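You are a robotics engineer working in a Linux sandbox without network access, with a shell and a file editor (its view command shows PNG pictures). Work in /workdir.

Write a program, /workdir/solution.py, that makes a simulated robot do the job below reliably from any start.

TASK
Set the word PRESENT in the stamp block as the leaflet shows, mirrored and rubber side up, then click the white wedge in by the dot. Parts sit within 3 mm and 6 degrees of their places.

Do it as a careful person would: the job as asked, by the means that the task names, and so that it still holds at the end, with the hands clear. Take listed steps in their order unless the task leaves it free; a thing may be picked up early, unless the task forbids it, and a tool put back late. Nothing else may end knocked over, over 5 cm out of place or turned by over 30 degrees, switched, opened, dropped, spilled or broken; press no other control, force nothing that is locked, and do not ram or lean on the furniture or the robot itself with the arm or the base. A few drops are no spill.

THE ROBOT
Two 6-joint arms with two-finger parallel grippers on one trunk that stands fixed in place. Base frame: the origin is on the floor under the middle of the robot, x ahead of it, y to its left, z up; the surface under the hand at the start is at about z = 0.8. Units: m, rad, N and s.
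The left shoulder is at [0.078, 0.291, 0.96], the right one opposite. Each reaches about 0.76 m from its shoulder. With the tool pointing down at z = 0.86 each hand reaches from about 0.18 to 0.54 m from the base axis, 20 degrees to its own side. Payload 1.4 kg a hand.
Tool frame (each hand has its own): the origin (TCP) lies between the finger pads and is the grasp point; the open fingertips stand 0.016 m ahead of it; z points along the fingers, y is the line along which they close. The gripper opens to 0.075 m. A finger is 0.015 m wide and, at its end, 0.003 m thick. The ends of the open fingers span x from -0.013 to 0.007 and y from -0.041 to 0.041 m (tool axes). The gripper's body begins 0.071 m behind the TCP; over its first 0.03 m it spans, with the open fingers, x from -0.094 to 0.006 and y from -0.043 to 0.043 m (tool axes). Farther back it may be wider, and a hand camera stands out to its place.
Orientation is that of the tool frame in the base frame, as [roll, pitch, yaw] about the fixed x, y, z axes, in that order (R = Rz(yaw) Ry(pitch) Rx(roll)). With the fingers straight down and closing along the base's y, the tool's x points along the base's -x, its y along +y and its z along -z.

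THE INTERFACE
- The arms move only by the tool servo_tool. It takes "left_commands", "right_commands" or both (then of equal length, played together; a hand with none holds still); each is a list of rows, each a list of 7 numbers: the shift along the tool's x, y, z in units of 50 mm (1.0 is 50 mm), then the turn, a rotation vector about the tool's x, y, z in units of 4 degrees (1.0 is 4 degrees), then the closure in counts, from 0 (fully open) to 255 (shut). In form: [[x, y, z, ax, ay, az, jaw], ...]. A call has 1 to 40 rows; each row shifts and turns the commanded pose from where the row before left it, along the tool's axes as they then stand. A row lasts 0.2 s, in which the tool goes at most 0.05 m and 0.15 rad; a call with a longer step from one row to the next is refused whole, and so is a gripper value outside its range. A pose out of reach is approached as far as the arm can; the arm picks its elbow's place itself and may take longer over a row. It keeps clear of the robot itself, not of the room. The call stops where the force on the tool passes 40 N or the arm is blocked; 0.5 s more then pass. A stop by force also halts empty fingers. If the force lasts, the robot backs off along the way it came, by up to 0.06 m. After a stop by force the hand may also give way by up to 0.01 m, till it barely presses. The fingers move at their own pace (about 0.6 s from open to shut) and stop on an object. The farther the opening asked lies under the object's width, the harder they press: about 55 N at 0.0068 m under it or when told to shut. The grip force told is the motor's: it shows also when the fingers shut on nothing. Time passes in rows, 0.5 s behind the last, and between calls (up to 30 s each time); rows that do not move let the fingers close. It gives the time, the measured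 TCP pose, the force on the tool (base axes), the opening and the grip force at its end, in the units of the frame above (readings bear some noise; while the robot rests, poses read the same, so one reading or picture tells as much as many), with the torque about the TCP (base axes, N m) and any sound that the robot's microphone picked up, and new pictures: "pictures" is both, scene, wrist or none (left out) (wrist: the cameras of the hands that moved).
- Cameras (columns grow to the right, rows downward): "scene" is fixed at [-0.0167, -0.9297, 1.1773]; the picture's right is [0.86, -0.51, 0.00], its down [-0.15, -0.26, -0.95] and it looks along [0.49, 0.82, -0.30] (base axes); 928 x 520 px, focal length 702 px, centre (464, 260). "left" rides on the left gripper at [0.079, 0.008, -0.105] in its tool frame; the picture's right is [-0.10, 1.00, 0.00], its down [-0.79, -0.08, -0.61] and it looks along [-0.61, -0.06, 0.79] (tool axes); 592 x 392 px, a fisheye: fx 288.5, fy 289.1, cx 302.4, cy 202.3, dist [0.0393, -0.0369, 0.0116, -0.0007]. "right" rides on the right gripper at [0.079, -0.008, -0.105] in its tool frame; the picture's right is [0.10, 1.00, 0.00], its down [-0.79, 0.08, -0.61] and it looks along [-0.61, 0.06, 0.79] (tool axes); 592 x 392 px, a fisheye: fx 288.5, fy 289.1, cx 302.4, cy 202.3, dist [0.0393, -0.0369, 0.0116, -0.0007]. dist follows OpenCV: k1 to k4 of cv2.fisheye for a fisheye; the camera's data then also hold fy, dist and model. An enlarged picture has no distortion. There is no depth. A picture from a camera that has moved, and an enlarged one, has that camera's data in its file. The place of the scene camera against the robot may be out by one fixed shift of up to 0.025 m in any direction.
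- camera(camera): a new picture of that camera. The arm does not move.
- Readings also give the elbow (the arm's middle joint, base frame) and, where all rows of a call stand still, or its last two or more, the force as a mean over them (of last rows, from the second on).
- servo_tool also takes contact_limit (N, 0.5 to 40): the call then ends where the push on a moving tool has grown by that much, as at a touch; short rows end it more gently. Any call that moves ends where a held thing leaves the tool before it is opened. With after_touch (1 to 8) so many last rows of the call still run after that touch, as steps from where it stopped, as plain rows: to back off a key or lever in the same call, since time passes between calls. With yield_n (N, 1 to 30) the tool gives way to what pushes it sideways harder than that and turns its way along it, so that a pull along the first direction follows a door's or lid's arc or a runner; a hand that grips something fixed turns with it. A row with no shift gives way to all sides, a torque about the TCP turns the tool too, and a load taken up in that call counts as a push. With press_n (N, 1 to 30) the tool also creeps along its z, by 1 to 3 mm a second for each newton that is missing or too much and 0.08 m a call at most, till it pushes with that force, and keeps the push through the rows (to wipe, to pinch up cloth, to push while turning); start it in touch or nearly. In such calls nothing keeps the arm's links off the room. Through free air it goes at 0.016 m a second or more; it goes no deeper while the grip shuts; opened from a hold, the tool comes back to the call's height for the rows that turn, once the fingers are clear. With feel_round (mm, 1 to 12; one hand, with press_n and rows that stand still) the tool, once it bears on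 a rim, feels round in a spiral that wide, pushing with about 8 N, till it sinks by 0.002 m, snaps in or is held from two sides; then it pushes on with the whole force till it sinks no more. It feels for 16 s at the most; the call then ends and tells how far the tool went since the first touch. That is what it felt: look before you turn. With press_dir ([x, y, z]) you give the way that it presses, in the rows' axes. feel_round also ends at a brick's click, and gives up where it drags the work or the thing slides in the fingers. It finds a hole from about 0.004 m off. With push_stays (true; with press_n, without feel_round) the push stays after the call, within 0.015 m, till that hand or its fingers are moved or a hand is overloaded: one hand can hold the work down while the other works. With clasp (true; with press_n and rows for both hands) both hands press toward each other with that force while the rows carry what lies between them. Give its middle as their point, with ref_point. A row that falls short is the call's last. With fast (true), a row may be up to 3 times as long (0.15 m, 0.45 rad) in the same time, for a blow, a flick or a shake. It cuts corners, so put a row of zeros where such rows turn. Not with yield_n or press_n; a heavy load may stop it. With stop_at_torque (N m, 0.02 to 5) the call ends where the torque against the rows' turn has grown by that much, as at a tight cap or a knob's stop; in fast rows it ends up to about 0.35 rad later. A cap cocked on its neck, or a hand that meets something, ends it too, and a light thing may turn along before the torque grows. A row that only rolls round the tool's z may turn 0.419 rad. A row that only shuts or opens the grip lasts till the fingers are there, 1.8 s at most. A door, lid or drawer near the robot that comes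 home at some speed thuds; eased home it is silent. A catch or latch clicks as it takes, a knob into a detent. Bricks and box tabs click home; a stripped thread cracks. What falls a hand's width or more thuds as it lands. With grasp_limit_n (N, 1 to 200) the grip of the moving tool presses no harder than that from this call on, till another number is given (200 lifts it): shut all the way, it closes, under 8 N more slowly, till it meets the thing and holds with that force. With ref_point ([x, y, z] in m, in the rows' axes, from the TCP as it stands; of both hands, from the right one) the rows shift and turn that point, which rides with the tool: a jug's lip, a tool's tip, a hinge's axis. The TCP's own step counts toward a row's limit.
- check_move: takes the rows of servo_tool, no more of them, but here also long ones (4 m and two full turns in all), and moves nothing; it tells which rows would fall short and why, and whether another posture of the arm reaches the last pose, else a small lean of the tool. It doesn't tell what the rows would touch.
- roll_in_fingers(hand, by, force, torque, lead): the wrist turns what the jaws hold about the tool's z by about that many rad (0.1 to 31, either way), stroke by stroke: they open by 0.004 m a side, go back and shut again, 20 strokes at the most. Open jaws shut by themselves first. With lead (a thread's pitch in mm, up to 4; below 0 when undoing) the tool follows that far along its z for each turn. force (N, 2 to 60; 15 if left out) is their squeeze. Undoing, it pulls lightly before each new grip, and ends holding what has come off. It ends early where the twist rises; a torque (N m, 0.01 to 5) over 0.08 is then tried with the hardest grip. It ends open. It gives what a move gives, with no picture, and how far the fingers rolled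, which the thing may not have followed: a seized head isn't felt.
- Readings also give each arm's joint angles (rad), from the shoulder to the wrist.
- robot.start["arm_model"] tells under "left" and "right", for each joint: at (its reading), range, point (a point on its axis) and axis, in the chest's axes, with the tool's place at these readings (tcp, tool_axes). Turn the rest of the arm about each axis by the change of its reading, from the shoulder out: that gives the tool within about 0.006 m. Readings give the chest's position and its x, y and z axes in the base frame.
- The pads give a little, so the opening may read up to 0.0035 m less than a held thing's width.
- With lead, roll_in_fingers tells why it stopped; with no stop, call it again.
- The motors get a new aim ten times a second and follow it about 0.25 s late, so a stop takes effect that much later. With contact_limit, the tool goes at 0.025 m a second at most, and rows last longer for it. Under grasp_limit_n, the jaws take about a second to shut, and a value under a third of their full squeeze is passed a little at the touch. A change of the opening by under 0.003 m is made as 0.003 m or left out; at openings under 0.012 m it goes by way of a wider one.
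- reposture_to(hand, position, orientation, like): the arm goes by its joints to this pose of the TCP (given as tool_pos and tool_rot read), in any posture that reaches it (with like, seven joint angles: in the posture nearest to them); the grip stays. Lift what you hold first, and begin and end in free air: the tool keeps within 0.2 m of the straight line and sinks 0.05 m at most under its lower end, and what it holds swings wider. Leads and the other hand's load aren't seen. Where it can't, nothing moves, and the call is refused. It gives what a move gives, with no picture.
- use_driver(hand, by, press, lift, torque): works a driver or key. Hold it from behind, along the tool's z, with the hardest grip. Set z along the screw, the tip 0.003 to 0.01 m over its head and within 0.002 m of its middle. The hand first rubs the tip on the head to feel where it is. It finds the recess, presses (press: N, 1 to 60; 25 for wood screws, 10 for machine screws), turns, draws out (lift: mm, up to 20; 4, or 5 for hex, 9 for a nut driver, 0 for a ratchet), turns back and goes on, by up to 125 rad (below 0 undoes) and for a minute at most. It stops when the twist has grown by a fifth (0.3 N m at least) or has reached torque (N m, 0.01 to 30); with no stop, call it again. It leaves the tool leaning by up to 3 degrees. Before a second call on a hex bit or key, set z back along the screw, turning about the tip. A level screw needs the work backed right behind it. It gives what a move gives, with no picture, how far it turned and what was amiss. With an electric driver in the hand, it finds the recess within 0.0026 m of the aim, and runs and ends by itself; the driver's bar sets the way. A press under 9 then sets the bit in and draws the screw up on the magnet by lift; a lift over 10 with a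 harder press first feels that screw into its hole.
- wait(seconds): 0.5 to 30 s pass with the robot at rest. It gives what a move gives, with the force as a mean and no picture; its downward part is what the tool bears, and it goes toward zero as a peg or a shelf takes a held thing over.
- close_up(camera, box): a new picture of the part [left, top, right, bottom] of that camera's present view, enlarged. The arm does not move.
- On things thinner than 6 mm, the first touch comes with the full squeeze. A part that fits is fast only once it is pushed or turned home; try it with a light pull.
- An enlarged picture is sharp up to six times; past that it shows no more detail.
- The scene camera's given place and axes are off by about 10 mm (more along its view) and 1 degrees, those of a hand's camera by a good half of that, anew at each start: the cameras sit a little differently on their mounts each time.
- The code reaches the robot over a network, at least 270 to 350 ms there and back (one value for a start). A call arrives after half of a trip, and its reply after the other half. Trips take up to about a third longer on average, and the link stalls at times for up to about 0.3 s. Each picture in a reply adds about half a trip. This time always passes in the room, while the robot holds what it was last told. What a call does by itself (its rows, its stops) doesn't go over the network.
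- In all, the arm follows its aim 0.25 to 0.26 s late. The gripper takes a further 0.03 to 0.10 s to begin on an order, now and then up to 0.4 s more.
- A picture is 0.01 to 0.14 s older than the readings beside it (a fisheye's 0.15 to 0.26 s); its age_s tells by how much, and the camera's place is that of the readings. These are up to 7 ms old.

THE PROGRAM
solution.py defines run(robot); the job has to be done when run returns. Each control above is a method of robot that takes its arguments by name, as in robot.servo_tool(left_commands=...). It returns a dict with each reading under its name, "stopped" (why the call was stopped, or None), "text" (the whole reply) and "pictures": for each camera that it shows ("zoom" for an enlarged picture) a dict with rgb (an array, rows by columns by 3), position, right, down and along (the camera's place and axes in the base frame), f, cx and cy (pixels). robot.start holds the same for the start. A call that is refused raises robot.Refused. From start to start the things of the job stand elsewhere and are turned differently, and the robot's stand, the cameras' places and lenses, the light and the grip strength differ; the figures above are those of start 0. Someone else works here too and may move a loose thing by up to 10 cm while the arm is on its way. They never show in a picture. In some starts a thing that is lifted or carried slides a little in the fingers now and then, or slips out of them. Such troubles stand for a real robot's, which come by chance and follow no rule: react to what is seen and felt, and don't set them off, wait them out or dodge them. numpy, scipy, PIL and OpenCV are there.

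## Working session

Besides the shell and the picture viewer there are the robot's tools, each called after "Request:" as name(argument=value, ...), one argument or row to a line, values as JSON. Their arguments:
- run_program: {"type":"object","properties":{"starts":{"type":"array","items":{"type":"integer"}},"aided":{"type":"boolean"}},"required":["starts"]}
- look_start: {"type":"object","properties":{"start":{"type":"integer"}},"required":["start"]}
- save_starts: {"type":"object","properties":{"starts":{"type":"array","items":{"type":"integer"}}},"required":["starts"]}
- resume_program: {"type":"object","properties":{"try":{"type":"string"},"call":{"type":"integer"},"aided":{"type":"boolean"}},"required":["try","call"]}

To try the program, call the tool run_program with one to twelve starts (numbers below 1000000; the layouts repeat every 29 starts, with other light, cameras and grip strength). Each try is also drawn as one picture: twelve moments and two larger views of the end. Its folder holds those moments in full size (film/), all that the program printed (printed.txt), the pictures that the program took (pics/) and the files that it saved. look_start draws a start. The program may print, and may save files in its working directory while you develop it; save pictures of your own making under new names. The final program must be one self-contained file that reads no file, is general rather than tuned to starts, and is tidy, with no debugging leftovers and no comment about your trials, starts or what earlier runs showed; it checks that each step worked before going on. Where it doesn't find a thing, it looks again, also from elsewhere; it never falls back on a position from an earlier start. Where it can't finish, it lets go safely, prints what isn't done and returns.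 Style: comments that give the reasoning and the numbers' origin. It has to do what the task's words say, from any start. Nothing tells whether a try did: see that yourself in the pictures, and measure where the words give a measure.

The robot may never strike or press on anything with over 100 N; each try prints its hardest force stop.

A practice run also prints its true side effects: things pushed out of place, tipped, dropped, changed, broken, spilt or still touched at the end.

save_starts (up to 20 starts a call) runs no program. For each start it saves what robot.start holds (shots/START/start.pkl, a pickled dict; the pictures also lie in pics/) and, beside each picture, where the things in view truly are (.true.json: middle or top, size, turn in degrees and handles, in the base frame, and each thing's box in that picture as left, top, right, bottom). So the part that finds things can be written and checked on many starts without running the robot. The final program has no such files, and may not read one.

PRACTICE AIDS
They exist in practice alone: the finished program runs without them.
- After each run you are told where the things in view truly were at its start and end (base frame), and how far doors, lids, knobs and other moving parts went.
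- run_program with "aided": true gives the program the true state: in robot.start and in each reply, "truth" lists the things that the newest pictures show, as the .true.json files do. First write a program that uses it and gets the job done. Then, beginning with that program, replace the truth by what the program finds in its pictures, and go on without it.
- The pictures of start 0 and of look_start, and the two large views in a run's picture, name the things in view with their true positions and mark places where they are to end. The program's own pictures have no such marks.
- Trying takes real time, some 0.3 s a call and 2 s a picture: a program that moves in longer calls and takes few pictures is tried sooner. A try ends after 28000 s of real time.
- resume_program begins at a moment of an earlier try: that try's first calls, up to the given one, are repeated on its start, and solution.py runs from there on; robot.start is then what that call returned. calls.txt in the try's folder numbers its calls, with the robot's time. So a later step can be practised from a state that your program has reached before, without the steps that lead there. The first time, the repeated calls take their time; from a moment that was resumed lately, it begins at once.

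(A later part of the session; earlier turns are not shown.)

```bash
cd /workdir; cat src/5_scene.py src/6_room.py
```

```text
# ---------------------------------------------------------------------------------------------
# Finding the fingers, the block, the leaflet and the loose parts
# ---------------------------------------------------------------------------------------------

# A finger's outline as its camera sees it (tool frame, y from the finger's inner face): down the
# outer front edge, across the tip and back up the inner rear edge.
FINGER_OUTLINE = np.array([[7.6, 20.3, -45], [6.5, 7.6, -11.7], [6.0, 3.0, 16], [6.0, 0.4, 16],
                           [-6.7, 0.4, 16.3], [-31.5, 0.4, -18]]) / 1000


def fit_mount(picture, side, opening):
    """The camera's true pose in the tool frame, from the open fingers' outlines; None if unclear."""
    corners = FINGER_OUTLINE + [0, opening / 2, 0]
    edges = np.vstack([segment(a, b, 0.002) for a, b in zip(corners, corners[1:])])
    edges = np.vstack([edges, edges * [1, -1, 1, -1, 1, -1]])
    view = View(picture, nominal_mount(side), [])
    light = view.tone.mean(2)
    pixels, normals = view.edge_normals(np.eye(4), edges)
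    inward = view.pixels(np.c_[np.full(len(edges), -0.005), np.sign(edges[:, 1]) * (opening / 2 + 0.006),
                               np.full(len(edges), -0.02)]) - pixels
    outward = -np.sign(np.median((inward * normals).sum(1)))
    # The mount may be out by some 5 mm, and by more along the view: try all shifts to 3 times that.
    shifts = grid(np.arange(-14, 15), np.arange(-14, 15), np.arange(-24, 25, 3)) / 1000 @ view.pose[:3, :3].T
    places, beside = view.pixels(edges[::3, :3] + shifts[:, None]), 1.5 * outward * normals[::3]
    contrast = (sample(light, places + beside) - sample(light, places - beside)).clip(-1, 3).mean(1)
    T = pose(p=shifts[contrast.argmax()])
    for reach in (3, 2, 1.5, 1.5):
        pixels, normals = view.edge_normals(T, edges)
        offsets = np.arange(-reach - 1, reach + 1.1, 0.25)
        rise = np.gradient(profiles(light, pixels, normals, offsets), axis=1) * 4 * outward
        offset, steepness = nearest_peak(rise, offsets, reach)
        slopes = view.edge_slopes(T, edges, pixels, normals)
        step, _ = robust_step(slopes, offset, 0.3 * ramp(steepness, 0.1, 1), reach / 5,
                              firmness([0.02] * 3 + [0.01] * 3), untwist(inv(T)))
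        T = T @ twist(step)
    fitting = (np.abs(offset - slopes @ step) < 0.5) & (steepness > 0.3)
    return inv(T) @ view.pose if fitting.mean() > 0.65 else None


def plan_view(view, xs, ys, z):
    """The picture laid onto a level plane, rows along x: its points, colours and what is seen."""
    points = grid(xs, ys, [z])
    shape = (len(xs), len(ys))
    return (points.reshape(shape + (3,)), sample(view.rgb, view.pixels(points)).reshape(shape + (3,)),
            view.sees(points).reshape(shape))


def guess_block(view):
    """Likely poses of the block in a view posed in the base frame: a reddish bar on a yellowish board."""
    cell = 0.004
    points, rgb, seen = plan_view(view, np.arange(0.15, 0.85, cell), np.arange(-0.55, 0.55, cell), 0.8 - TABLE_Z - 0.01)
    logs = np.log(rgb + 6)
    red = (logs[..., 0] - logs[..., 1]).clip(0, 0.45)
    yellow = (logs[..., 0] - logs[..., 2]).clip(0, 0.45)
    red, yellow = (np.where(seen, m, m[seen].mean()).astype(np.float32) for m in (red, yellow))
    found = []
    for yaw in rad(np.arange(-30, 31, 6)):
        x, y, _ = (grid(np.arange(-45, 46), np.arange(-72, 73), [0]) * cell @ rot(2, yaw)).T.reshape(3, 91, 145)
        score = 0
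        for image, outside in ((red, np.maximum(np.abs(x) - BLOCK_X, np.abs(y) - BLOCK_Y)),
                               (yellow, np.maximum(np.abs(x - BOARD_MID) - BOARD_X, np.abs(y) - BOARD_Y))):
            inner, ring = outside < 0, (outside > 0.005) & (outside < 0.035)
            score = score + cv2.filter2D(image, -1, (inner / inner.sum() - ring / ring.sum()).astype(np.float32))
        best = np.unravel_index(score.argmax(), score.shape)
        found.append((score[best], pose(rot(2, yaw), points[best] + 0.01 * UP)))
    return [T for _, T in ranked(found)[:3]]


def slide_along(view, T, solids, spread):
    """The long edges fit as well at any shift along the slot, so the short ones are tried at each."""
    edges = FIXTURE.edges[FIXTURE.short]
    edges = edges[~hidden(view.eye, apply(T, edges[:, :3]), carried(T, solids))]
    shifts = np.arange(-80, 81) * 0.0005
    poses = T @ pose(p=np.outer(shifts, (0, 1, 0)))
    points = apply(poses, edges[:, :3])
    pixels = view.pixels(points)
    across = unit(view.pixels(apply(poses, edges[:, :3] + 1e-4 * edges[:, 3:])) - pixels)[..., ::-1] * [0.7, -0.7]
    steepness = norm(sample(view.tone, pixels + across) - sample(view.tone, pixels - across), axis=-1) / 1.4
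    seen = view.sees(points.reshape(-1, 3)).reshape(steepness.shape)
    votes = (seen * (ramp(steepness, 0.1, 0.6) - 0.3)).sum(1)
    # A shift has to win six points more than staying does, and yet more if it is beyond the spread.
    return poses[(votes - 6 * ramp(np.abs(shifts), 0, 0.004) - 0.15 * (shifts / spread) ** 2).argmax()]


def fit_fixture(view, covariance, solids, rough, ends):
    """How the block and board seem displaced in a view, the covariance of that, and the share of
    their edges that fit. If rough, their colours first draw the fit in from 30 pixels away.
    Without ends, only the edges along the slot are used."""
    T, prior = np.eye(4), np.linalg.inv(covariance)
    logs = np.log(view.tone ** 2 + 4)
    red, yellow = (logs[..., 0] - logs[..., 1]).clip(0, 0.45), (logs[..., 0] - logs[..., 2]).clip(-0.1, 0.4)
    for reach in (30, 24, 16, 10) * rough + (6, 4, 5, 3, 3):
        if reach == 5 and ends:
            T = slide_along(view, T, solids, np.sqrt(covariance[1, 1]))
        ok = view.sees(apply(T, FIXTURE.edges[:, :3]), carried(T, solids)) & (ends | ~FIXTURE.short)
        if reach > 6:                              # only where the block and the board end
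            far = (np.cross(FIXTURE.edges[:, 3:], UP) * (view.eye - FIXTURE.edges[:, :3])).sum(1) < 0
            ok &= np.isin(FIXTURE.names, ("foot", "board foot")) | np.isin(FIXTURE.names, ("rim", "board")) & far
        if ok.sum() < 30:
            return np.eye(4), covariance, 0.0
        edges = FIXTURE.edges[ok]
        pixels, normals = view.edge_normals(T, edges)
        if reach > 6:
            offsets = np.arange(-reach - 5.0, reach + 5.5)
            of_board = np.isin(FIXTURE.names[ok], ("board", "board foot"))[:, None]
            sums = np.where(of_board, *(profiles(m, pixels, normals, offsets) for m in (yellow, red))).cumsum(1)
            rise = (sums[:, :-10] + sums[:, 10:] - 2 * sums[:, 5:-5]) / 5
            offset, height = nearest_peak(rise, offsets[5:-5] + 0.5, reach)
            weights, scale = ramp(height, 0, 0.12) ** 2, reach / 6
        else:
            offset, steepness = find_edges(view, pixels, normals, reach)
            weights, scale = ramp(steepness, 0, 0.6) ** 2, reach / 4
        slopes = view.edge_slopes(T, edges, pixels, normals)
        # Neighbouring points of an edge err alike, so five count as one.
        step, information = robust_step(slopes, offset, weights / 5, scale, prior, untwist(inv(T)))
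        T = T @ twist(step)
    fits, short = (np.abs(offset - slopes @ step) < 1) & (weights > 0.1), FIXTURE.short[ok]
    share = min((fits[kind].sum() + 4) / (kind.sum() + 5) for kind in (short, ~short))
    return T, np.linalg.inv(information), share


# The leaflet's stand (origin in the middle of its foot): a sheet that leans back by 30 degrees.
LEAFLET_FOOT, LEAFLET_LENGTH, LEAFLET_HALF = -0.099, 0.309, 0.21
# Its brown drawings of the block, as corners in mm: to the left of its middle, and up the sheet.
LEAFLET_DRAWINGS = [[(192, 212), (102, 201), (105, 173), (194, 187)], [(87, 200), (-203, 200), (-203, 152), (87, 160)],
                    [(197, 77), (118, 69), (124, 17), (197, 26)], [(88, 103), (-48, 87), (-45, 45), (90, 63)],
                    [(-62, 88), (-199, 88), (-199, 49), (-62, 49)]]


def find_leaflet(views):
    """The pose of the leaflet's stand beside the board, and how well its drawings match."""
    across, up, _ = grid(np.arange(-200, 201, 12), np.arange(8, 240, 12), [0]).T
    brown = np.array([any(cv2.pointPolygonTest(np.float32(d), (a, u), False) > 0 for d in LEAFLET_DRAWINGS)
                      for a, u in zip(across, up)]) * 1.0
    sheet = np.c_[LEAFLET_FOOT + up / 2000, across / 1000, 0.002 + up / 1000 * np.cos(rad(30))]
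    centre = np.array([-0.04, -0.5, 0.0])
    for span in ((0.13, 0.12, 0.27), (0.02, 0.02, 0.05)):
        places = centre + grid(*(np.linspace(-s, s, 13) for s in span))
        poses = pose(rot(2, places[:, 2]), np.c_[places[:, :2], np.full(len(places), TABLE_Z)])
        points = apply(poses, sheet)
        match = 0
        for view in views:
            pixels = view.pixels(points)
            chroma, brightness = view.chroma(sample(blur(view.rgb, 1.5), pixels))
            height, width = view.rgb.shape[:2]
            seen = (brightness > -1.3) & (np.abs(pixels - [width / 2, height / 2]) < [width / 2, height / 2]).all(-1)
            looks_brown = ramp(chroma[..., 0], 0.06, 0.18)
            match = match + (seen * (looks_brown - 0.3) * (brown - brown.mean())).mean(1) / brown.var()
        centre = places[match.argmax()]
    return poses[match.argmax()], match.max()


def colour_spots(view, colours):
    """For each colour, the places on or round the board where the picture shows a patch of it
    that is about as large as a part. The wedge (None) stands out only against the board."""
    cell = 0.002
    points, rgb, seen = plan_view(view, np.arange(-0.26, 0.2, cell), np.arange(-0.36, 0.36, cell), -0.016)
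    found = {}
    for colour in colours:
        patch = view.likeness(rgb, colour)[BODY] * seen
        if colour is None:
            behind = view.eye + (points - view.eye) * (BOARD_Z - view.eye[2]) / (-0.016 - view.eye[2])
            patch *= (ground(behind) > TABLE_Z) * (norm(view.chroma(rgb)[0], axis=-1) < 0.2)
            patch = cv2.morphologyEx(patch, cv2.MORPH_OPEN, np.ones((3, 3)))
        if colour == "orange":                     # the block's brown is much the same hue
            patch *= 1 - 0.8 * hidden(view.eye, (points - 0.007 * UP).reshape(-1, 3), FIXTURE.solids[1:], 0.002).reshape(seen.shape)
        amount = blur(patch, 0.008 / cell)
        peaks = (amount == cv2.dilate(amount, np.ones((11, 11)))) & (amount > 0.1)
        found[colour] = points[peaks][np.argsort(-amount[peaks])[:3]]
    return found
# ---------------------------------------------------------------------------------------------
# What the arms must keep clear of
# ---------------------------------------------------------------------------------------------

TIP = grid((0.006, -0.0065), (0, 0.003), [0.016])  # a fingertip's corners; y from its inner face


def hand_balls(opening):
    """Balls (x, y, z, radius) in the tool frame that stand for the gripper and its camera. Away
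    from the fingertips the radius includes room for a degree or two of error."""
    balls = []
    # Sections of a finger: z, rear x, thickness, radius.
    for z, back, thick, radius in ((0.016, -0.0065, 0.003, 0), (0.008, -0.012, 0.0045, 0), (0, -0.018, 0.006, 0),
                                   (-0.012, -0.027, 0.008, 0.001), (-0.026, -0.041, 0.013, 0.002),
                                   (-0.04, -0.057, 0.019, 0.003), (-0.051, -0.09, 0.022, 0.003)):
        xs = np.linspace(back, 0.006, 2 + int((0.006 - back) / 0.016))
        for s in (1, -1):
            balls += [(x, s * (opening / 2 + thick), z, radius) for x in xs]
            balls += [(x, s * opening / 2, z, radius) for x in (xs[0], xs[-1])]
    balls += [(*p, 0.005) for p in grid(np.linspace(-0.092, 0.004, 5), (-0.045, -0.022, 0, 0.022, 0.045), [-0.068])]
    balls += [(*p, 0.008) for p in grid((-0.09, -0.044, 0.002), (-0.042, 0.042), [-0.09])]
    balls += [(x, y, z, 0.005) for x, z in ((0.099, -0.114), (0.082, -0.13), (0.086, -0.1)) for y in (-0.017, 0.017)]
    balls += [(x, 0, -0.116, 0.012) for x in (0.015, 0.04, 0.065)]
    balls += [(-0.044, 0, z, 0.038) for z in (-0.11, -0.14, -0.17)]
    return np.array(balls)


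# Balls on the forearm and on the wrist's first link, by their place in the chain of links().
ARM_BALLS = {2: np.array([(x, 0, 0.06, 0.045) for x in (0.05, 0.1, 0.15, 0.2, 0.245)]),
             3: np.array([(0.035, 0, 0.04, 0.04), (0.074, 0, 0.06, 0.043), (0.074, 0, 0.0, 0.035)])}


def sheet_corners(leaflet):
    """The leaflet's sheet, taken as 14 mm thick so that it cannot slip between the hand's balls."""
    corners = grid((-0.006, 0.008), (-LEAFLET_HALF - 0.003, LEAFLET_HALF + 0.003), (0, LEAFLET_LENGTH))
    return apply(leaflet @ pose(rot(1, rad(30)), (LEAFLET_FOOT, 0, 0)), corners)


class Room:
    """The surroundings as convex solids."""

    def __init__(self, parts, leaflet, base, parked):
        """parts: those that stand in the way; base: the robot's; parked: the other hand's tool pose."""
        things = [grid((BOARD_MID - BOARD_X, BOARD_MID + BOARD_X), (-BOARD_Y, BOARD_Y), (-0.1, BOARD_Z)),
                  grid((-BLOCK_X, BLOCK_X), (-BLOCK_Y, BLOCK_Y), (-0.1, 0)),
                  # The painter's things behind the board: pens and a lid close by, then a jar, then bottles.
                  grid((0.145, 0.5), (-0.6, 0.6), (-0.1, TABLE_Z + 0.02)),
                  grid((0.086, 0.5), (0.165, 0.26), (-0.1, TABLE_Z + 0.016)),
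                  grid((0.135, 0.5), (0.08, 0.2), (-0.1, TABLE_Z + 0.09)),
                  grid((0.24, 0.5), (-0.6, 0.6), (-0.1, 0.25)),
                  apply(base, grid((0, 0.17), (-0.46, 0.46), (0.8, 0.9))),       # the beam that bears the arms
                  apply(parked, grid((-0.11, 0.11), (-0.07, 0.07), (-0.3, 0.03)))]
        things += [grid((-CLEAT_X, CLEAT_X), (s * SLOT_Y, s * CLEAT_Y), (-0.1, CLEAT_Z)) for s in (1, -1)]
        # A stamp's rubber is narrower than its body, so its box ends at the plate.
        things += [apply(part.pose, grid((-1, 1), (-1, 1), (-1, 0.9)) * part.half) for part in parts]
        # The stand: its sheet, its foot plate, and the space between its two props.
        things += [sheet_corners(leaflet),
                   apply(leaflet, grid((LEAFLET_FOOT, -LEAFLET_FOOT), (-LEAFLET_HALF, LEAFLET_HALF), (-0.1, 0.003))),
                   apply(leaflet, [(x, y, z) for x, z in ((-0.099, 0), (0.03, 0.22), (0.099, 0)) for y in (-0.135, 0.135)])]
        self.sheet = solid(sheet_corners(leaflet))
        self.things = [(corners.min(0) - 0.07, corners.max(0) + 0.07, solid(corners).astype(np.float32))
                       for corners in things]

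    def gaps(self, points):
        """The distance of each point from the nearest solid, up to 7 cm."""
        flat = points.reshape(-1, 3).astype(np.float32)
        x, y, z = np.ascontiguousarray(flat.T)
        gaps = np.minimum(z - TABLE_Z, 0.07)
        for low, high, planes in self.things:
            near = np.flatnonzero((x > low[0]) & (x < high[0]) & (y > low[1]) & (y < high[1]) & (z < high[2]))
            beyond = planes[:, :3] @ flat[near].T + planes[:, 3:]
            gaps[near] = np.minimum(gaps[near], norm(beyond.clip(0), axis=0) + beyond.max(0).clip(None, 0))
        return gaps.reshape(points.shape[:-1])
```

```bash
cd /workdir; cat src/7_hand.py
```

```text
# ---------------------------------------------------------------------------------------------
# One arm with its gripper and camera
# ---------------------------------------------------------------------------------------------

class Setback(Exception):
    """A step did not work out; the job looks again and goes on from what it finds."""


FULL_OPENING = 0.075
# A moving joint trails its command by its friction: this far (rad), as measured in slow steps.
LAG = np.array([0.0045, 0.016, 0.009, 0.0095, 0.01, 0.0068])
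STIFFNESS = np.array([80, 80, 80, 15, 10, 10])     # N m to the rad, as measured by pressing on the block
# How far the readings may be out before any picture: each joint's zero, the arm's base against
# the block, and a rest at the tool that changes with the posture.
ERROR_SPREAD = np.r_[[0.035] * 6, 0.025, 0.025, 0.012, 0.01, 0.01, 0.1, [0.0015] * 3, [0.007] * 3]
# The board lies loose. Its sliding adds to those errors: a shift, and a turn about a point 0.3 m off.
SLIDE = np.diag(np.r_[[0] * 6, 1, 1, 0, 0, 0, 1 / 0.3, [0] * 6] ** 2)


class Hand:
    """Moves one arm, and learns from its pictures where that arm truly is."""

    def __init__(self, robot, side):
        self.robot, self.side = robot, side
        self.mount = nominal_mount(side)
        self.base = np.eye(4)                      # the base frame in the block's, once that is found
        self.errors, self.covariance = np.zeros(18), np.diag(ERROR_SPREAD ** 2)
        self.clicked = False
        self.read(robot.start)
        self.command = self.pictured = self.joints
        self.sag = np.zeros(6)                     # the middle of each joint's friction band
        self.heading = np.zeros(6)                 # to which side of that band each joint leans
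        self.in_step = False                       # whether command is what the robot aims at
        self.trail = []                            # the last way that it travelled, backwards
        self.jaw = FULL_OPENING
        self.load = None                           # the held part, and its pose in the tool frame
        self.home = ik(side, pose(attitude(0, 8), (0.24, 0.33 * SIDES[side], 1.03)))

    # ----- Where the arm is

    def read(self, reply):
        self.reply = reply
        turn = Rotation.from_euler("xyz", reply[f"{self.side}_tool_rot"]).as_matrix()
        self.reading = pose(turn, reply[f"{self.side}_tool_pos"])
        self.joints = ik(self.side, self.reading)
        self.opening = reply[f"{self.side}_opening"]
        self.clicked |= any(sound in str(reply.get("heard")) for sound in ("snap", "click"))

    def tool_at(self, q, errors=None):
        errors = self.errors if errors is None else errors
        return twist(errors[..., 6:12]) @ self.base @ fk(self.side, q + errors[..., :6]) @ twist(errors[..., 12:])

    @property
    def tool(self):
        return self.tool_at(self.joints)

    def solve(self, T):
        """The joint readings at which the tool truly stands at T."""
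        base = twist(self.errors[6:12]) @ self.base
        return ik(self.side, inv(base) @ T @ inv(twist(self.errors[12:]))) - self.errors[:6]

    def clearances(self, q, room, opening, load=None):
        """The gap between the room and each ball of the arm, the hand and its load."""
        chain = links(self.side, q + self.errors[:6])
        base = twist(self.errors[6:12]) @ self.base
        balls = hand_balls(opening)
        if load:
            corners = grid((-1, 0, 1), (-1, 0, 1), (-1, 1)) * load[0].half
            balls = np.vstack([balls, np.c_[apply(load[1], corners), np.zeros(len(corners))]])
        groups = [(self.tool_at(q), balls)] + [(base @ chain[k], group) for k, group in ARM_BALLS.items()]
        points = np.concatenate([apply(T, group[:, :3]) for T, group in groups], -2)
        return room.gaps(points) - np.concatenate([group[:, 3] for _, group in groups])

    def strain(self, T, room, opening, lift=0.03):
        """A cost of tool poses: nil with room all round, infinite where the arm cannot stand or
        cannot rise straight up by lift."""
        q = self.solve(T)
        slack = np.minimum(joint_room(q), joint_room(self.solve(pose(p=lift * UP) @ T)))
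        cost = np.full(len(T), np.inf)
        # 0.05 rad leave room for the friction band and for small corrections.
        ok = np.flatnonzero(slack > 0.05)
        for chunk in np.array_split(ok, len(ok) // 1500 + 1) if len(ok) else []:
            gaps = self.clearances(q[chunk], room, opening)
            cost[chunk] = np.where(gaps.min(1) > 0.001, 0.25 * (ramp(gaps, 0.008, 0) ** 2).sum(1), np.inf)
        return cost + ramp(slack, 0.2, 0.05) ** 2

    # ----- Seeing

    def view_of(self, picture):
        fingers = carried(inv(self.mount), finger_solids(self.opening))
        return View(picture, self.tool @ self.mount, fingers)

    def picture(self):
        return self.robot.camera(camera=self.side)["pictures"][self.side]

    def look(self, solids):
        """A new picture, placed by the block and board in it."""
        view = self.view_of(self.picture())
        self.place(view, solids)
        return view

    def place(self, view, solids):
        """Fits a view to the block and lets a Kalman filter put the misfit down to the arm's errors."""
        kept = np.r_[np.ones(12), [np.exp(-norm(self.joints - self.pictured) / 0.5) * 0.9] * 6]
        self.errors = self.errors * kept
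        self.covariance = self.covariance * np.outer(kept, kept) + np.diag((1 - kept ** 2) * ERROR_SPREAD ** 2)
        self.pictured = self.joints
        view.pose = self.tool @ self.mount
        slopes = untwist(self.tool_at(self.joints, self.errors + 1e-5 * np.eye(18)) @ inv(self.tool)).T * 1e5
        unsure = np.trace((slopes @ self.covariance @ slopes.T)[:3, :3]) > 0.008 ** 2
        # If no fit holds close by, the board may have been knocked aside; that takes better proof.
        fits = [(False, True, 0), (True, True, 0), (True, True, 0.015), (False, False, 0)]
        for rough, ends, slid in fits[1:2] if unsure else fits:
            covariance = self.covariance + slid ** 2 * SLIDE
            before = slopes @ covariance @ slopes.T
            shift, after, share = fit_fixture(view, before, solids, rough, ends)
            if share > (0.78 if slid else 0.68):
                gain = covariance @ slopes.T @ np.linalg.inv(before)
                self.errors = self.errors + gain @ untwist(inv(shift))
                self.covariance = covariance - gain @ (before - after) @ gain.T
                view.pose, view.placed = inv(shift) @ view.pose, True
                break
        view.balance()
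        log("  place", self.side, "share %.2f" % share, "rough" * rough + "long" * (not ends) + "SLID" * bool(slid), (untwist(inv(self.tool) @ shift @ self.tool) * 1e3).round(1))
        return view.placed

    def enlarge(self, view, point, size):
        """A close-up of size (m) across round a point of the view just taken."""
        half = int(np.clip(view.scale(point) * size * 500, 48, 190))
        limit = np.array(view.rgb.shape[1::-1]) - half
        x, y = np.clip(view.pixels(point), half, limit).astype(int).tolist()
        reply = self.robot.close_up(camera=self.side, box=[x - half, y - half, x + half, y + half])
        zoom = View(reply["pictures"]["zoom"], view.pose, view.fingers)
        zoom.board_colour = view.board_colour
        return zoom

    # ----- Moving

    def rows(self, commands):
        T = fk(self.side, np.vstack([self.command, commands]))
        steps = untwist(inv(T[:-1]) @ T[1:])
        jaw = round(255 * (1 - self.jaw / FULL_OPENING))
        return np.c_[steps[:, :3] / 0.05, np.degrees(steps[:, 3:]) / 4, np.full(len(steps), jaw)].tolist()

    def send(self, commands, **options):
        """Plays joint commands, a row each. A stop ends it with a Setback."""
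        for first in range(0, len(commands), 40):
            batch = commands[first:first + 40]
            try:
                self.read(self.robot.servo_tool(**{f"{self.side}_commands": self.rows(batch)}, **options))
            except self.robot.Refused as refusal:
                raise Setback(f"a move was refused: {refusal}") from None
            self.command = batch[-1]
            if "out of reach" in self.reply["text"]:
                self.in_step = False
            if self.reply["stopped"]:
                self.rest()
                raise Setback(f"the {self.side} arm stopped: {self.reply['stopped']}")

    def rest(self):
        """After the robot has moved by its own rules, its aim is only known to be near the reading."""
        self.command, self.heading, self.in_step = self.joints, np.zeros(6), False

    def get_in_step(self):
        """Rows are relative, so in free air the aim is set anew by an absolute move on the spot."""
        q = np.clip(self.command, JOINT_LOW + 0.02, JOINT_HIGH - 0.02)
        T = fk(self.side, q)
        try:
            self.read(self.robot.reposture_to(
                hand=self.side, position=T[:3, 3].tolist(), like=self.reply[f"{self.side}_joint angles"],
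                orientation=Rotation.from_matrix(T[:3, :3]).as_euler("xyz").tolist()))
            self.command, self.in_step = q, True
        except self.robot.Refused:
            pass

    def between(self, a, b, step):
        """Joint angles from a (left out) to b, at most step apart at the tool. The tool turns
        accordingly slowly, and never by the 0.15 rad that a row is allowed."""
        T = fk(self.side, np.linspace(a, b, 9))
        moves = untwist(inv(T[:-1]) @ T[1:])
        count = 8 * max(norm(moves[:, :3], axis=1).max() / step, norm(moves[:, 3:], axis=1).max() / min(0.13, 6 * step))
        return np.linspace(a, b, int(count) + 2)[1:]

    def follow(self, path, step=0.04, free=True):
        """Goes through joint readings, each command leading its joint by the friction band. A move
        in free air also shows where the middle of that band lies."""
        commands, start, expected = [self.command], self.joints, self.joints
        for q in path:
            self.heading = np.clip(self.heading + (q - start) / 0.0015, -1, 1)
            command = np.clip(q + self.sag + LAG * self.heading, JOINT_LOW + 0.015, JOINT_HIGH - 0.015)
            if len(commands) > 1 and step > 0.02:  # the arm trails by a row, and would cut the corner
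                commands.append(commands[-1])
            commands.extend(self.between(commands[-1], command, step))
            start, expected = q, np.clip(expected, command - self.sag - LAG, command - self.sag + LAG)
        # A gentle end and a row at rest, or the soft arm would still swing in the next picture.
        self.send([*commands[1:-1], *self.between(*commands[-2:], 0.008), commands[-1]])
        log("  follow", ((self.joints - expected) * 1e3).round(), (self.sag * 1e3).round(), free, self.in_step)
        if free and self.in_step:                  # each landing scatters, so it is believed only a little
            self.sag += 0.15 * (expected - self.joints).clip(-0.015, 0.015)

    def straight(self, T, step=0.012, free=True):
        """Moves the tool along a line to T, which has to lie close by."""
        start = self.tool
        move = untwist(inv(start) @ T)
        shares = np.linspace(0, 1, int(norm(move[:3]) / 0.012) + 2)[1:]
        path = self.solve(start @ twist(shares[:, None] * move))
        if joint_room(path).min() < -0.1 or norm(move[3:]) > rad(35):
            raise Setback("a pose is out of reach")
        self.follow(path, step, free)

    def settle(self, T, tolerance, free=True):
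        """Corrects until the fingertips are within tolerance (x, y, z) of their place at T.
        Each move lands up to 2 mm off by chance, so a third correction would be no better."""
        for _ in range(2):
            miss = (self.tool - T)[:3] @ [0, 0, 0.012, 1]
            log("  settle", (miss * 1e3).round(1))
            if (np.abs(miss) > tolerance).any():
                self.straight(T, free=free)

    def push(self, tip, forces):
        """With a point of the tool that already touches, pushes with one force after the other
        and eases off again. Each joint is aimed just as far ahead as its spring needs for that
        force: an aim straight below the tool would also push sideways, by up to a third."""
        slopes = (apply(self.tool_at(self.joints + 1e-5 * np.eye(6)), [tip])[:, 0] - apply(self.tool, [tip])) * 1e5
        commands = [self.command]
        for aim in [*(self.command + forces @ slopes.T / STIFFNESS), self.command]:
            commands += [*self.between(commands[-1], aim, 0.012), aim]
        self.send(commands[1:])

    def way_out(self, T, height, room, opening):
        """The shift that lifts the tool from T by height, within the plane between the fingers:
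        upright if there is room, else aslant, as under the leaning leaflet."""
        upward = UP - T[:3, 1] * T[2, 1]
        upward = upward / upward[2] if upward[2] > 0.5 else UP
        shifts = height * (upward + np.outer((0, 0.35, -0.35, 0.7, -0.7), unit(np.cross(T[:3, 1], UP))))
        q = self.solve(pose(p=shifts[:, None] * np.linspace(0, 1, 5)[:, None]) @ T)
        gaps = self.clearances(q.reshape(-1, 6), room, opening, self.load).reshape(len(shifts), 5, -1)
        lack = (np.minimum(gaps[:, :1], 0.01) - gaps).max((1, 2))      # of 1 cm, or of what there is at T
        return shifts[(lack + 0.001 * np.array([0, 1, 1, 2, 2]) + 0.1 * (-joint_room(q).min(1)).clip(0)).argmin()]

    def rise(self, height, room):
        """Lifts the hand, as far as the joints allow."""
        shift = self.way_out(self.tool, height, room, self.opening)
        path = self.solve(pose(p=np.linspace(0, 1, 5)[1:, None] * shift) @ self.tool)
        path = path[path[:, 2] > 0.3]
        if len(path):
            self.follow(np.clip(path, JOINT_LOW + 0.02, JOINT_HIGH - 0.02), 0.015)

    def set_jaw(self, opening):
        self.jaw = min(opening, FULL_OPENING)
        self.send([self.command] * 2)

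    def is_empty(self):
        """Whether the fingers have shut on nothing: no part is thinner than 14 mm."""
        return self.opening < 0.008

    def route(self, goal, room, opening, margin):
        """The shortest of some simple joint paths to the goal that keeps this far from the room, if any."""
        start, s = self.joints, SIDES[self.side]

        def shifted(q, shift):
            moved = self.solve(pose(p=shift) @ self.tool_at(q))
            return np.clip(moved if moved[2] > 0.3 else q, JOINT_LOW + 0.03, JOINT_HIGH - 0.03)

        def keeps_clear(a, b):
            key = a.tobytes() + b.tobytes()
            if key not in known:
                qs = np.vstack([a, self.between(a, b, 0.012)])
                tools, needed = self.tool_at(qs)[:, :3, 3], margin
                for place, there in ends:          # near the ends, no more room is asked than there is
                    needed = np.minimum(needed, there - 0.003 + margin * norm(tools - place, axis=1)[:, None] / 0.075)
                known[key] = (self.clearances(qs, room, opening, self.load) > needed).all()
            return known[key]

        known = {}
        ends = [(self.tool_at(q)[:3, 3], self.clearances(q, room, opening, self.load)) for q in (start, goal)]
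        # An end is left or reached from above, along the leaflet's slope, or from beside the leaflet.
        shifts = [0.03 * UP, 0.07 * UP, 0.12 * UP, (0.025, 0, 0.04), (0, 0.04, 0.005), (0.01, 0.08, 0.03), (-0.05, 0.02, 0.02)]
        exits, entries = ([[]] + [[q] for q in (shifted(end, shift) for shift in shifts) if keeps_clear(end, q)]
                          for end in (start, goal))
        exits += [self.trail[:k + 1] for k in range(1, len(self.trail))]          # or the way it came
        middles = self.solve(pose(attitude(-25 * s, np.array([15, 25, 25, 25])),
                                  [(-0.1, 0.06 * s, 0.12), (-0.08, 0, 0.16), (-0.15, 0.02 * s, 0.2), (-0.04, -0.05 * s, 0.12)]))
        middles = [[]] + [[q] for q in middles if joint_room(q) > 0.03] + [[shifted((start + goal) / 2, 0.06 * UP)], [self.home]]
        paths = [[start] + out + middle + into + [goal] for out, middle, into in product(exits, middles, entries)]
        for path in sorted(paths, key=lambda path: norm(np.diff(path, axis=0), axis=1).sum()):
            if all(map(keeps_clear, path, path[1:])):
                return path[1:]
        return None

    def travel(self, goal, room):
        """Goes to the goal with 15 mm to spare all round or, failing that, slowly with 6."""
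        if joint_room(goal) < -0.05:
            raise Setback("a pose is out of reach")
        if not self.in_step:
            self.get_in_step()
        for margin, step in ((0.015, 0.04), (0.006, 0.021)):
            path = self.route(goal, room, self.opening if self.load else self.jaw, margin)
            if path:
                self.trail = [self.joints, *path][::-1]
                return self.follow(path, step)
        raise Setback(f"the {self.side} arm has no free way")
```

```bash
cd /workdir; cat src/8_plan.py
```

```text
# ---------------------------------------------------------------------------------------------
# Planning grasps
# ---------------------------------------------------------------------------------------------

GRASP_STEP = rad(5)
SPARE_OPENING = 0.016                              # 8 mm beside each finger on the way down
INSERT_DEPTH = 0.007                               # deep enough for the slot to guide a part that is let go
INSERT_GAP = 0.007                                 # to its neighbour: along the slot, pictures may be 3 mm out
# Turns about the closing line, in grasp steps, from which a part let go still falls onto the face
# that was meant, and their costs. Even the wedge on its narrow foot tips over only at 20 degrees.
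ASKEW = [(0, 0.0), (1, 0.3), (-1, 0.3), (2, 0.9), (-2, 0.9)]


class Grasps:
    """All the tool's orientations in a part's frame: the line that it closes along, which way
    round, and its turn about that line. Lines 0 to 2 are the part's axes; further ones serve to
    fetch it by its edges from where no hand can stand square to it."""

    def __init__(self, part, oblique):
        turns, widths = [], []
        for line in [*np.eye(3), *oblique]:
            z = unit(np.cross(line, np.eye(3)[np.abs(line).argmin()]))
            about = Rotation.from_rotvec(np.outer(np.arange(72) * GRASP_STEP, line)).as_matrix()
            turns += [about @ np.c_[np.cross(y, z), y, z] for y in (line, -line)]
            widths.append(np.ptp(part.skin @ line))
        self.turns, self.widths = np.vstack(turns), np.array(widths)
        self.lines = np.repeat(np.arange(len(widths)), 144)


def tilt_of(R):
    """How far the fingers lean toward the camera's side, in degrees."""
    return np.degrees(np.arctan2(-R[..., 2, 0], -R[..., 2, 2]))


def usable(R):
    """Whether the tool may stand so by the table: beyond -40 degrees its heel touches, beyond 55
    its camera. Nor may its fingers close more steeply than on a part that leans."""
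    return (np.abs(tilt_of(R) - 7.5) < 48) & (np.abs(R[..., 2, 1]) < 0.75)


def overhang(part, T, tool):
    """How far the fingers stand out past a part in the slot toward its neighbour, counting them
    as high as that one's body reaches."""
    edges = apply(tool, np.vstack([segment((0.006, 0, 0.0165), (0.007, 0, -0.012), 0.001),
                                   segment((-0.006, 0, 0.0165), (-0.027, 0, -0.012), 0.001)])[:, :3])
    return np.where(edges[..., 2] < 0.013, edges[..., 1], -1).max(-1) - apply(T, part.skin)[..., 1].max(-1)


def grasp_pose(part, T, turn, width, start=None):
    """The tool's pose, turned as given in the part's frame, that takes a part at T by its top
    11 mm or so; and how far the fingertips then reach below that top. The pads start over the
    part's middle, or at start (part's frame), and are drawn up from there."""
    heights = apply(T, part.skin)[..., 2]
    top, bottom = heights.max(-1), heights.min(-1)
    tips = np.vstack([(TIP + [0, y, 0]) * [1, s, 1] for s in (1, -1) for y in (width / 2, (width + SPARE_OPENING) / 2)])
    tool = T @ pose(turn, turn @ [0.002, 0, -0.01] if start is None else start)
    corners = apply(tool, tips)
    under = np.max([ground(corners + offset) for offset in grid((-0.002, 0.002), (-0.002, 0.002), [0])], 0)
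    wanted = bottom + np.clip(top - bottom - 0.011, 0, 0.012)
    # The tips stay 3.5 mm off the ground, or just 2 where a part stands out little from the slot.
    under += np.clip(top[..., None] - under - 0.007, 0.002, 0.0035)
    rise = np.maximum(wanted - corners[..., 2].min(-1), (under - corners[..., 2]).max(-1)).clip(0)
    upward = UP - tool[..., :3, 1] * tool[..., 2:3, 1]             # within the plane between the fingers
    tool[..., :3, 3] += upward * (rise / upward[..., 2])[..., None]
    # In the slot they keep to the part's free side: its neighbour is as wide, and would catch them.
    across = (ground(T[..., :3, 3]) == SLOT_Z) & (np.abs(tool[..., 0, 1]) > 0.9)
    if across.any():
        tool[..., 1, 3] -= across * np.clip(overhang(part, T, tool) + 0.001, 0, 0.005)
    return tool, top - corners[..., 2].min(-1) - rise


def grasp_costs(hand, part, grasps, poses, room):
    """The cost of each grasp for a part at each of the poses."""
    R = poses[:, None, :3, :3] @ grasps.turns
    costs = np.full(R.shape[:2], np.inf)
    for line, width in enumerate(grasps.widths):
        which, grasp = np.nonzero(usable(R) & (grasps.lines == line))
        if len(which):
            tools, depth = grasp_pose(part, poses[which], grasps.turns[grasp], width)
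            blind = hidden((tools @ hand.mount)[:, :3, 3], poses[which, :3, 3], [room.sheet], 0.004)
            costs[which, grasp] = (hand.strain(tools, room, width + SPARE_OPENING) + 1.5 * blind
                                   + np.where(depth > 0.0035, 2.5 * ramp(depth, 0.01, 0.0035) ** 2, np.inf)
                                   + 0.3 * ramp(np.abs(tilt_of(tools[:, :3, :3])), 15, 50) ** 2
                                   + 4 * np.abs(tools[:, 2, 1]) + 0.5 * (line == 2) + 1.5 * (line > 2))
    return costs


def slot_poses(part, y):
    """The part's poses in the slot: letter upright as seen from the robot, and for a part that is
    alike either way also half turned."""
    yaws = rad([-90, 90][:1 + part.symmetric])
    return pose(rot(2, yaws), (0, y, part.half[2] - INSERT_DEPTH))


def insertion_strain(hand, part, goal, tools, room):
    """The camera must see the slot from above, so leaning toward it costs; as does each millimetre
    by which the fingers would meet the row before the part does."""
    return (hand.strain(tools, room, 2 * PART_Y + SPARE_OPENING, 0.035) + 3.5 * ramp(tilt_of(tools[:, :3, :3]), 15, 50)
            + 600 * overhang(part, goal, tools).clip(0))


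def free_places(room, count=7):
    """Well-spread places on the board with the most room round them."""
    points = grid(np.arange(-0.11, 0.051, 0.01), np.arange(-0.2, 0.201, 0.01), [BOARD_Z])
    ring = np.vstack([[0, 0, 0]] + [rot(2, np.arange(12) * np.pi / 6) @ [r, 0, 0] for r in (0.012, 0.026, 0.04, 0.055)])
    blocked = room.gaps(points[:, None] + ring + 0.006 * UP) < 0.004
    radius = np.where(blocked, norm(ring, axis=1), 0.07).min(1) + 0.01 * (1 - blocked.mean(1))
    places = []
    while len(places) < count and radius.max() > 0.025:
        places.append(points[radius.argmax()])
        radius[norm(points - places[-1], axis=1) < 0.055] = 0
    return np.array(places).reshape(-1, 3)


def repeats(tried, hand, turns, angle=22):
    """How many of the failed tries each of these orientations of a hand would about repeat."""
    cosines = [(np.einsum("gij,ij->g", turns, R) - 1) / 2 for other, R in tried if other is hand]
    return sum((cosine > np.cos(rad(angle)) for cosine in cosines), np.zeros(len(turns)))


class Plan:
    """The cheapest chain of grasps that takes a part from where it lies into the slot, by way of
    set-downs on free places of the board where one grasp does not do."""

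    def __init__(self, hands, part, y, rooms):
        self.part, self.goals = part, slot_poses(part, y)
        level = rot(2, rad(np.arange(0, 180, 15)))[..., 0] @ part.pose[:3, :3]
        level = level[np.abs(level).max(1) < 0.98]
        costs = [grasp_costs(hand, part, Grasps(part, level), part.pose[None], room) for hand, room in zip(hands, rooms)]
        costs = np.reshape(costs, (len(hands), -1, 144)).min((0, 2))[3:]
        grasps = Grasps(part, level[np.argsort(costs)[:4]])
        faces = [np.eye(3)]
        if part.pose[2, 2] < 0.8:                  # it needs turning over, maybe in two goes
            faces += [rot(1, np.pi / 2), rot(1, -np.pi / 2)] + [rot(0, np.pi / 2), rot(0, -np.pi / 2)] * bool(part.colour)
        if part.pose[2, 2] < -0.5:
            faces.append(rot(0, np.pi))
        turns = (rot(2, rad(np.arange(0, 360, 30)))[:, None] @ faces).reshape(-1, 3, 3)
        self.stops = part.settled(pose(turns, free_places(rooms[0])[:, None]).reshape(-1, 4, 4))

        take, put, insert = [], [], []
        for hand, room in zip(hands, rooms):
            costs = grasp_costs(hand, part, grasps, np.concatenate([self.stops, part.pose[None]]), room)
            take.append(costs)
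            by_turn = costs[:-1].reshape(len(self.stops), -1, 72)
            put.append(np.min([np.roll(by_turn, k, 2) + extra for k, extra in ASKEW], 0).reshape(costs[:-1].shape))
            insert.append(np.full((len(self.goals), len(grasps.turns)), np.inf))
            ok = usable(grasps.turns) & (grasps.lines == 1)
            for goal, costs in zip(self.goals, insert[-1]):
                costs[ok] = insertion_strain(hand, part, goal, grasp_pose(part, goal, grasps.turns[ok], 2 * PART_Y)[0], room)
        take, put, by_goal = np.hstack(take), np.hstack(put), np.hstack(insert)
        insert = by_goal.min(0)

        # Each grasp costs 2. onward: the cost of going on with a grasp once the part is held in it.
        onward = insert
        for _ in range(4):
            self.remaining = 2 + (take[:-1] + onward).min(1)
            onward = np.minimum(insert, (put + self.remaining[:, None]).min(0))
        total = take[-1] + onward

        turns = part.pose[:3, :3] @ grasps.turns
        total += 1.5 * np.concatenate([repeats(part.tried, hand, turns) for hand in hands])
        for _ in range(20):                        # the cheapest grasp to which a way leads
            best = total.argmin()
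            if not np.isfinite(total[best]):
                break
            which, grasp = divmod(best, len(grasps.turns))
            self.hand, self.turn, self.square = hands[which], grasps.turns[grasp], grasps.lines[grasp] < 3
            self.width = grasps.widths[grasps.lines[grasp]]
            # The fingers must also sit right on the part for the way that it will stand next.
            after = (self.goals[by_goal[:, best].argmin()] if onward[best] == insert[best]
                     else self.stops[(put[:, best] + self.remaining).argmin()])
            self.start = (inv(after) @ grasp_pose(part, after, self.turn, self.width)[0])[:3, 3]
            hand, opening = self.hand, self.width + SPARE_OPENING
            self.approach = hand.way_out(self.tool(), 0.03, rooms[which], opening)
            if hand.route(hand.solve(pose(p=self.approach) @ self.tool()), rooms[which], opening, 0.006):
                log("plan", part.name, "%.2f" % total[best], hand.side, self.turn[:, 1], "tilt %.0f" % tilt_of(self.tool()[:3, :3]), self.approach * 1e3)
                return
            total[np.concatenate([repeats([(hand, turns[grasp])], other, turns, 12) for other in hands]) > 0] = np.inf
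        raise Setback(f"no grasp reaches the {part.name}")

    def tool(self):
        """The tool's pose for the first grasp, from the part's latest pose."""
        return grasp_pose(self.part, self.part.pose, self.turn, self.width, self.start)[0]

    def destination(self, held, room):
        """For the part as it truly sits in the hand: the cost of going on, whether that is straight
        into the slot, and the pose to bring it to."""
        across = abs(held[1, 1]) > 0.97            # held by the faces that meet the slot's walls
        direct = insertion_strain(self.hand, self.part, self.goals, self.goals @ inv(held), room) if across else [np.inf]
        # The next grasp would not come out just as planned either, so this one is let off a little.
        options = [(np.min(direct) - 1, True, self.goals[np.argmin(direct)])]
        for k, extra in ASKEW:
            turned = inv(held)[:3, :3] @ rot(1, k * GRASP_STEP) @ held[:3, :3]
            poses = self.part.settled(self.stops @ pose(turned))
            tools = poses @ inv(held)
            ok = np.flatnonzero(usable(tools[:, :3, :3]) & np.isfinite(self.remaining))
            if len(ok):
                costs = self.hand.strain(tools[ok], room, self.width + 0.012) + extra + self.remaining[ok]
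                options.append((costs.min(), False, poses[ok[costs.argmin()]]))
        return min(options, key=lambda option: option[0])
```

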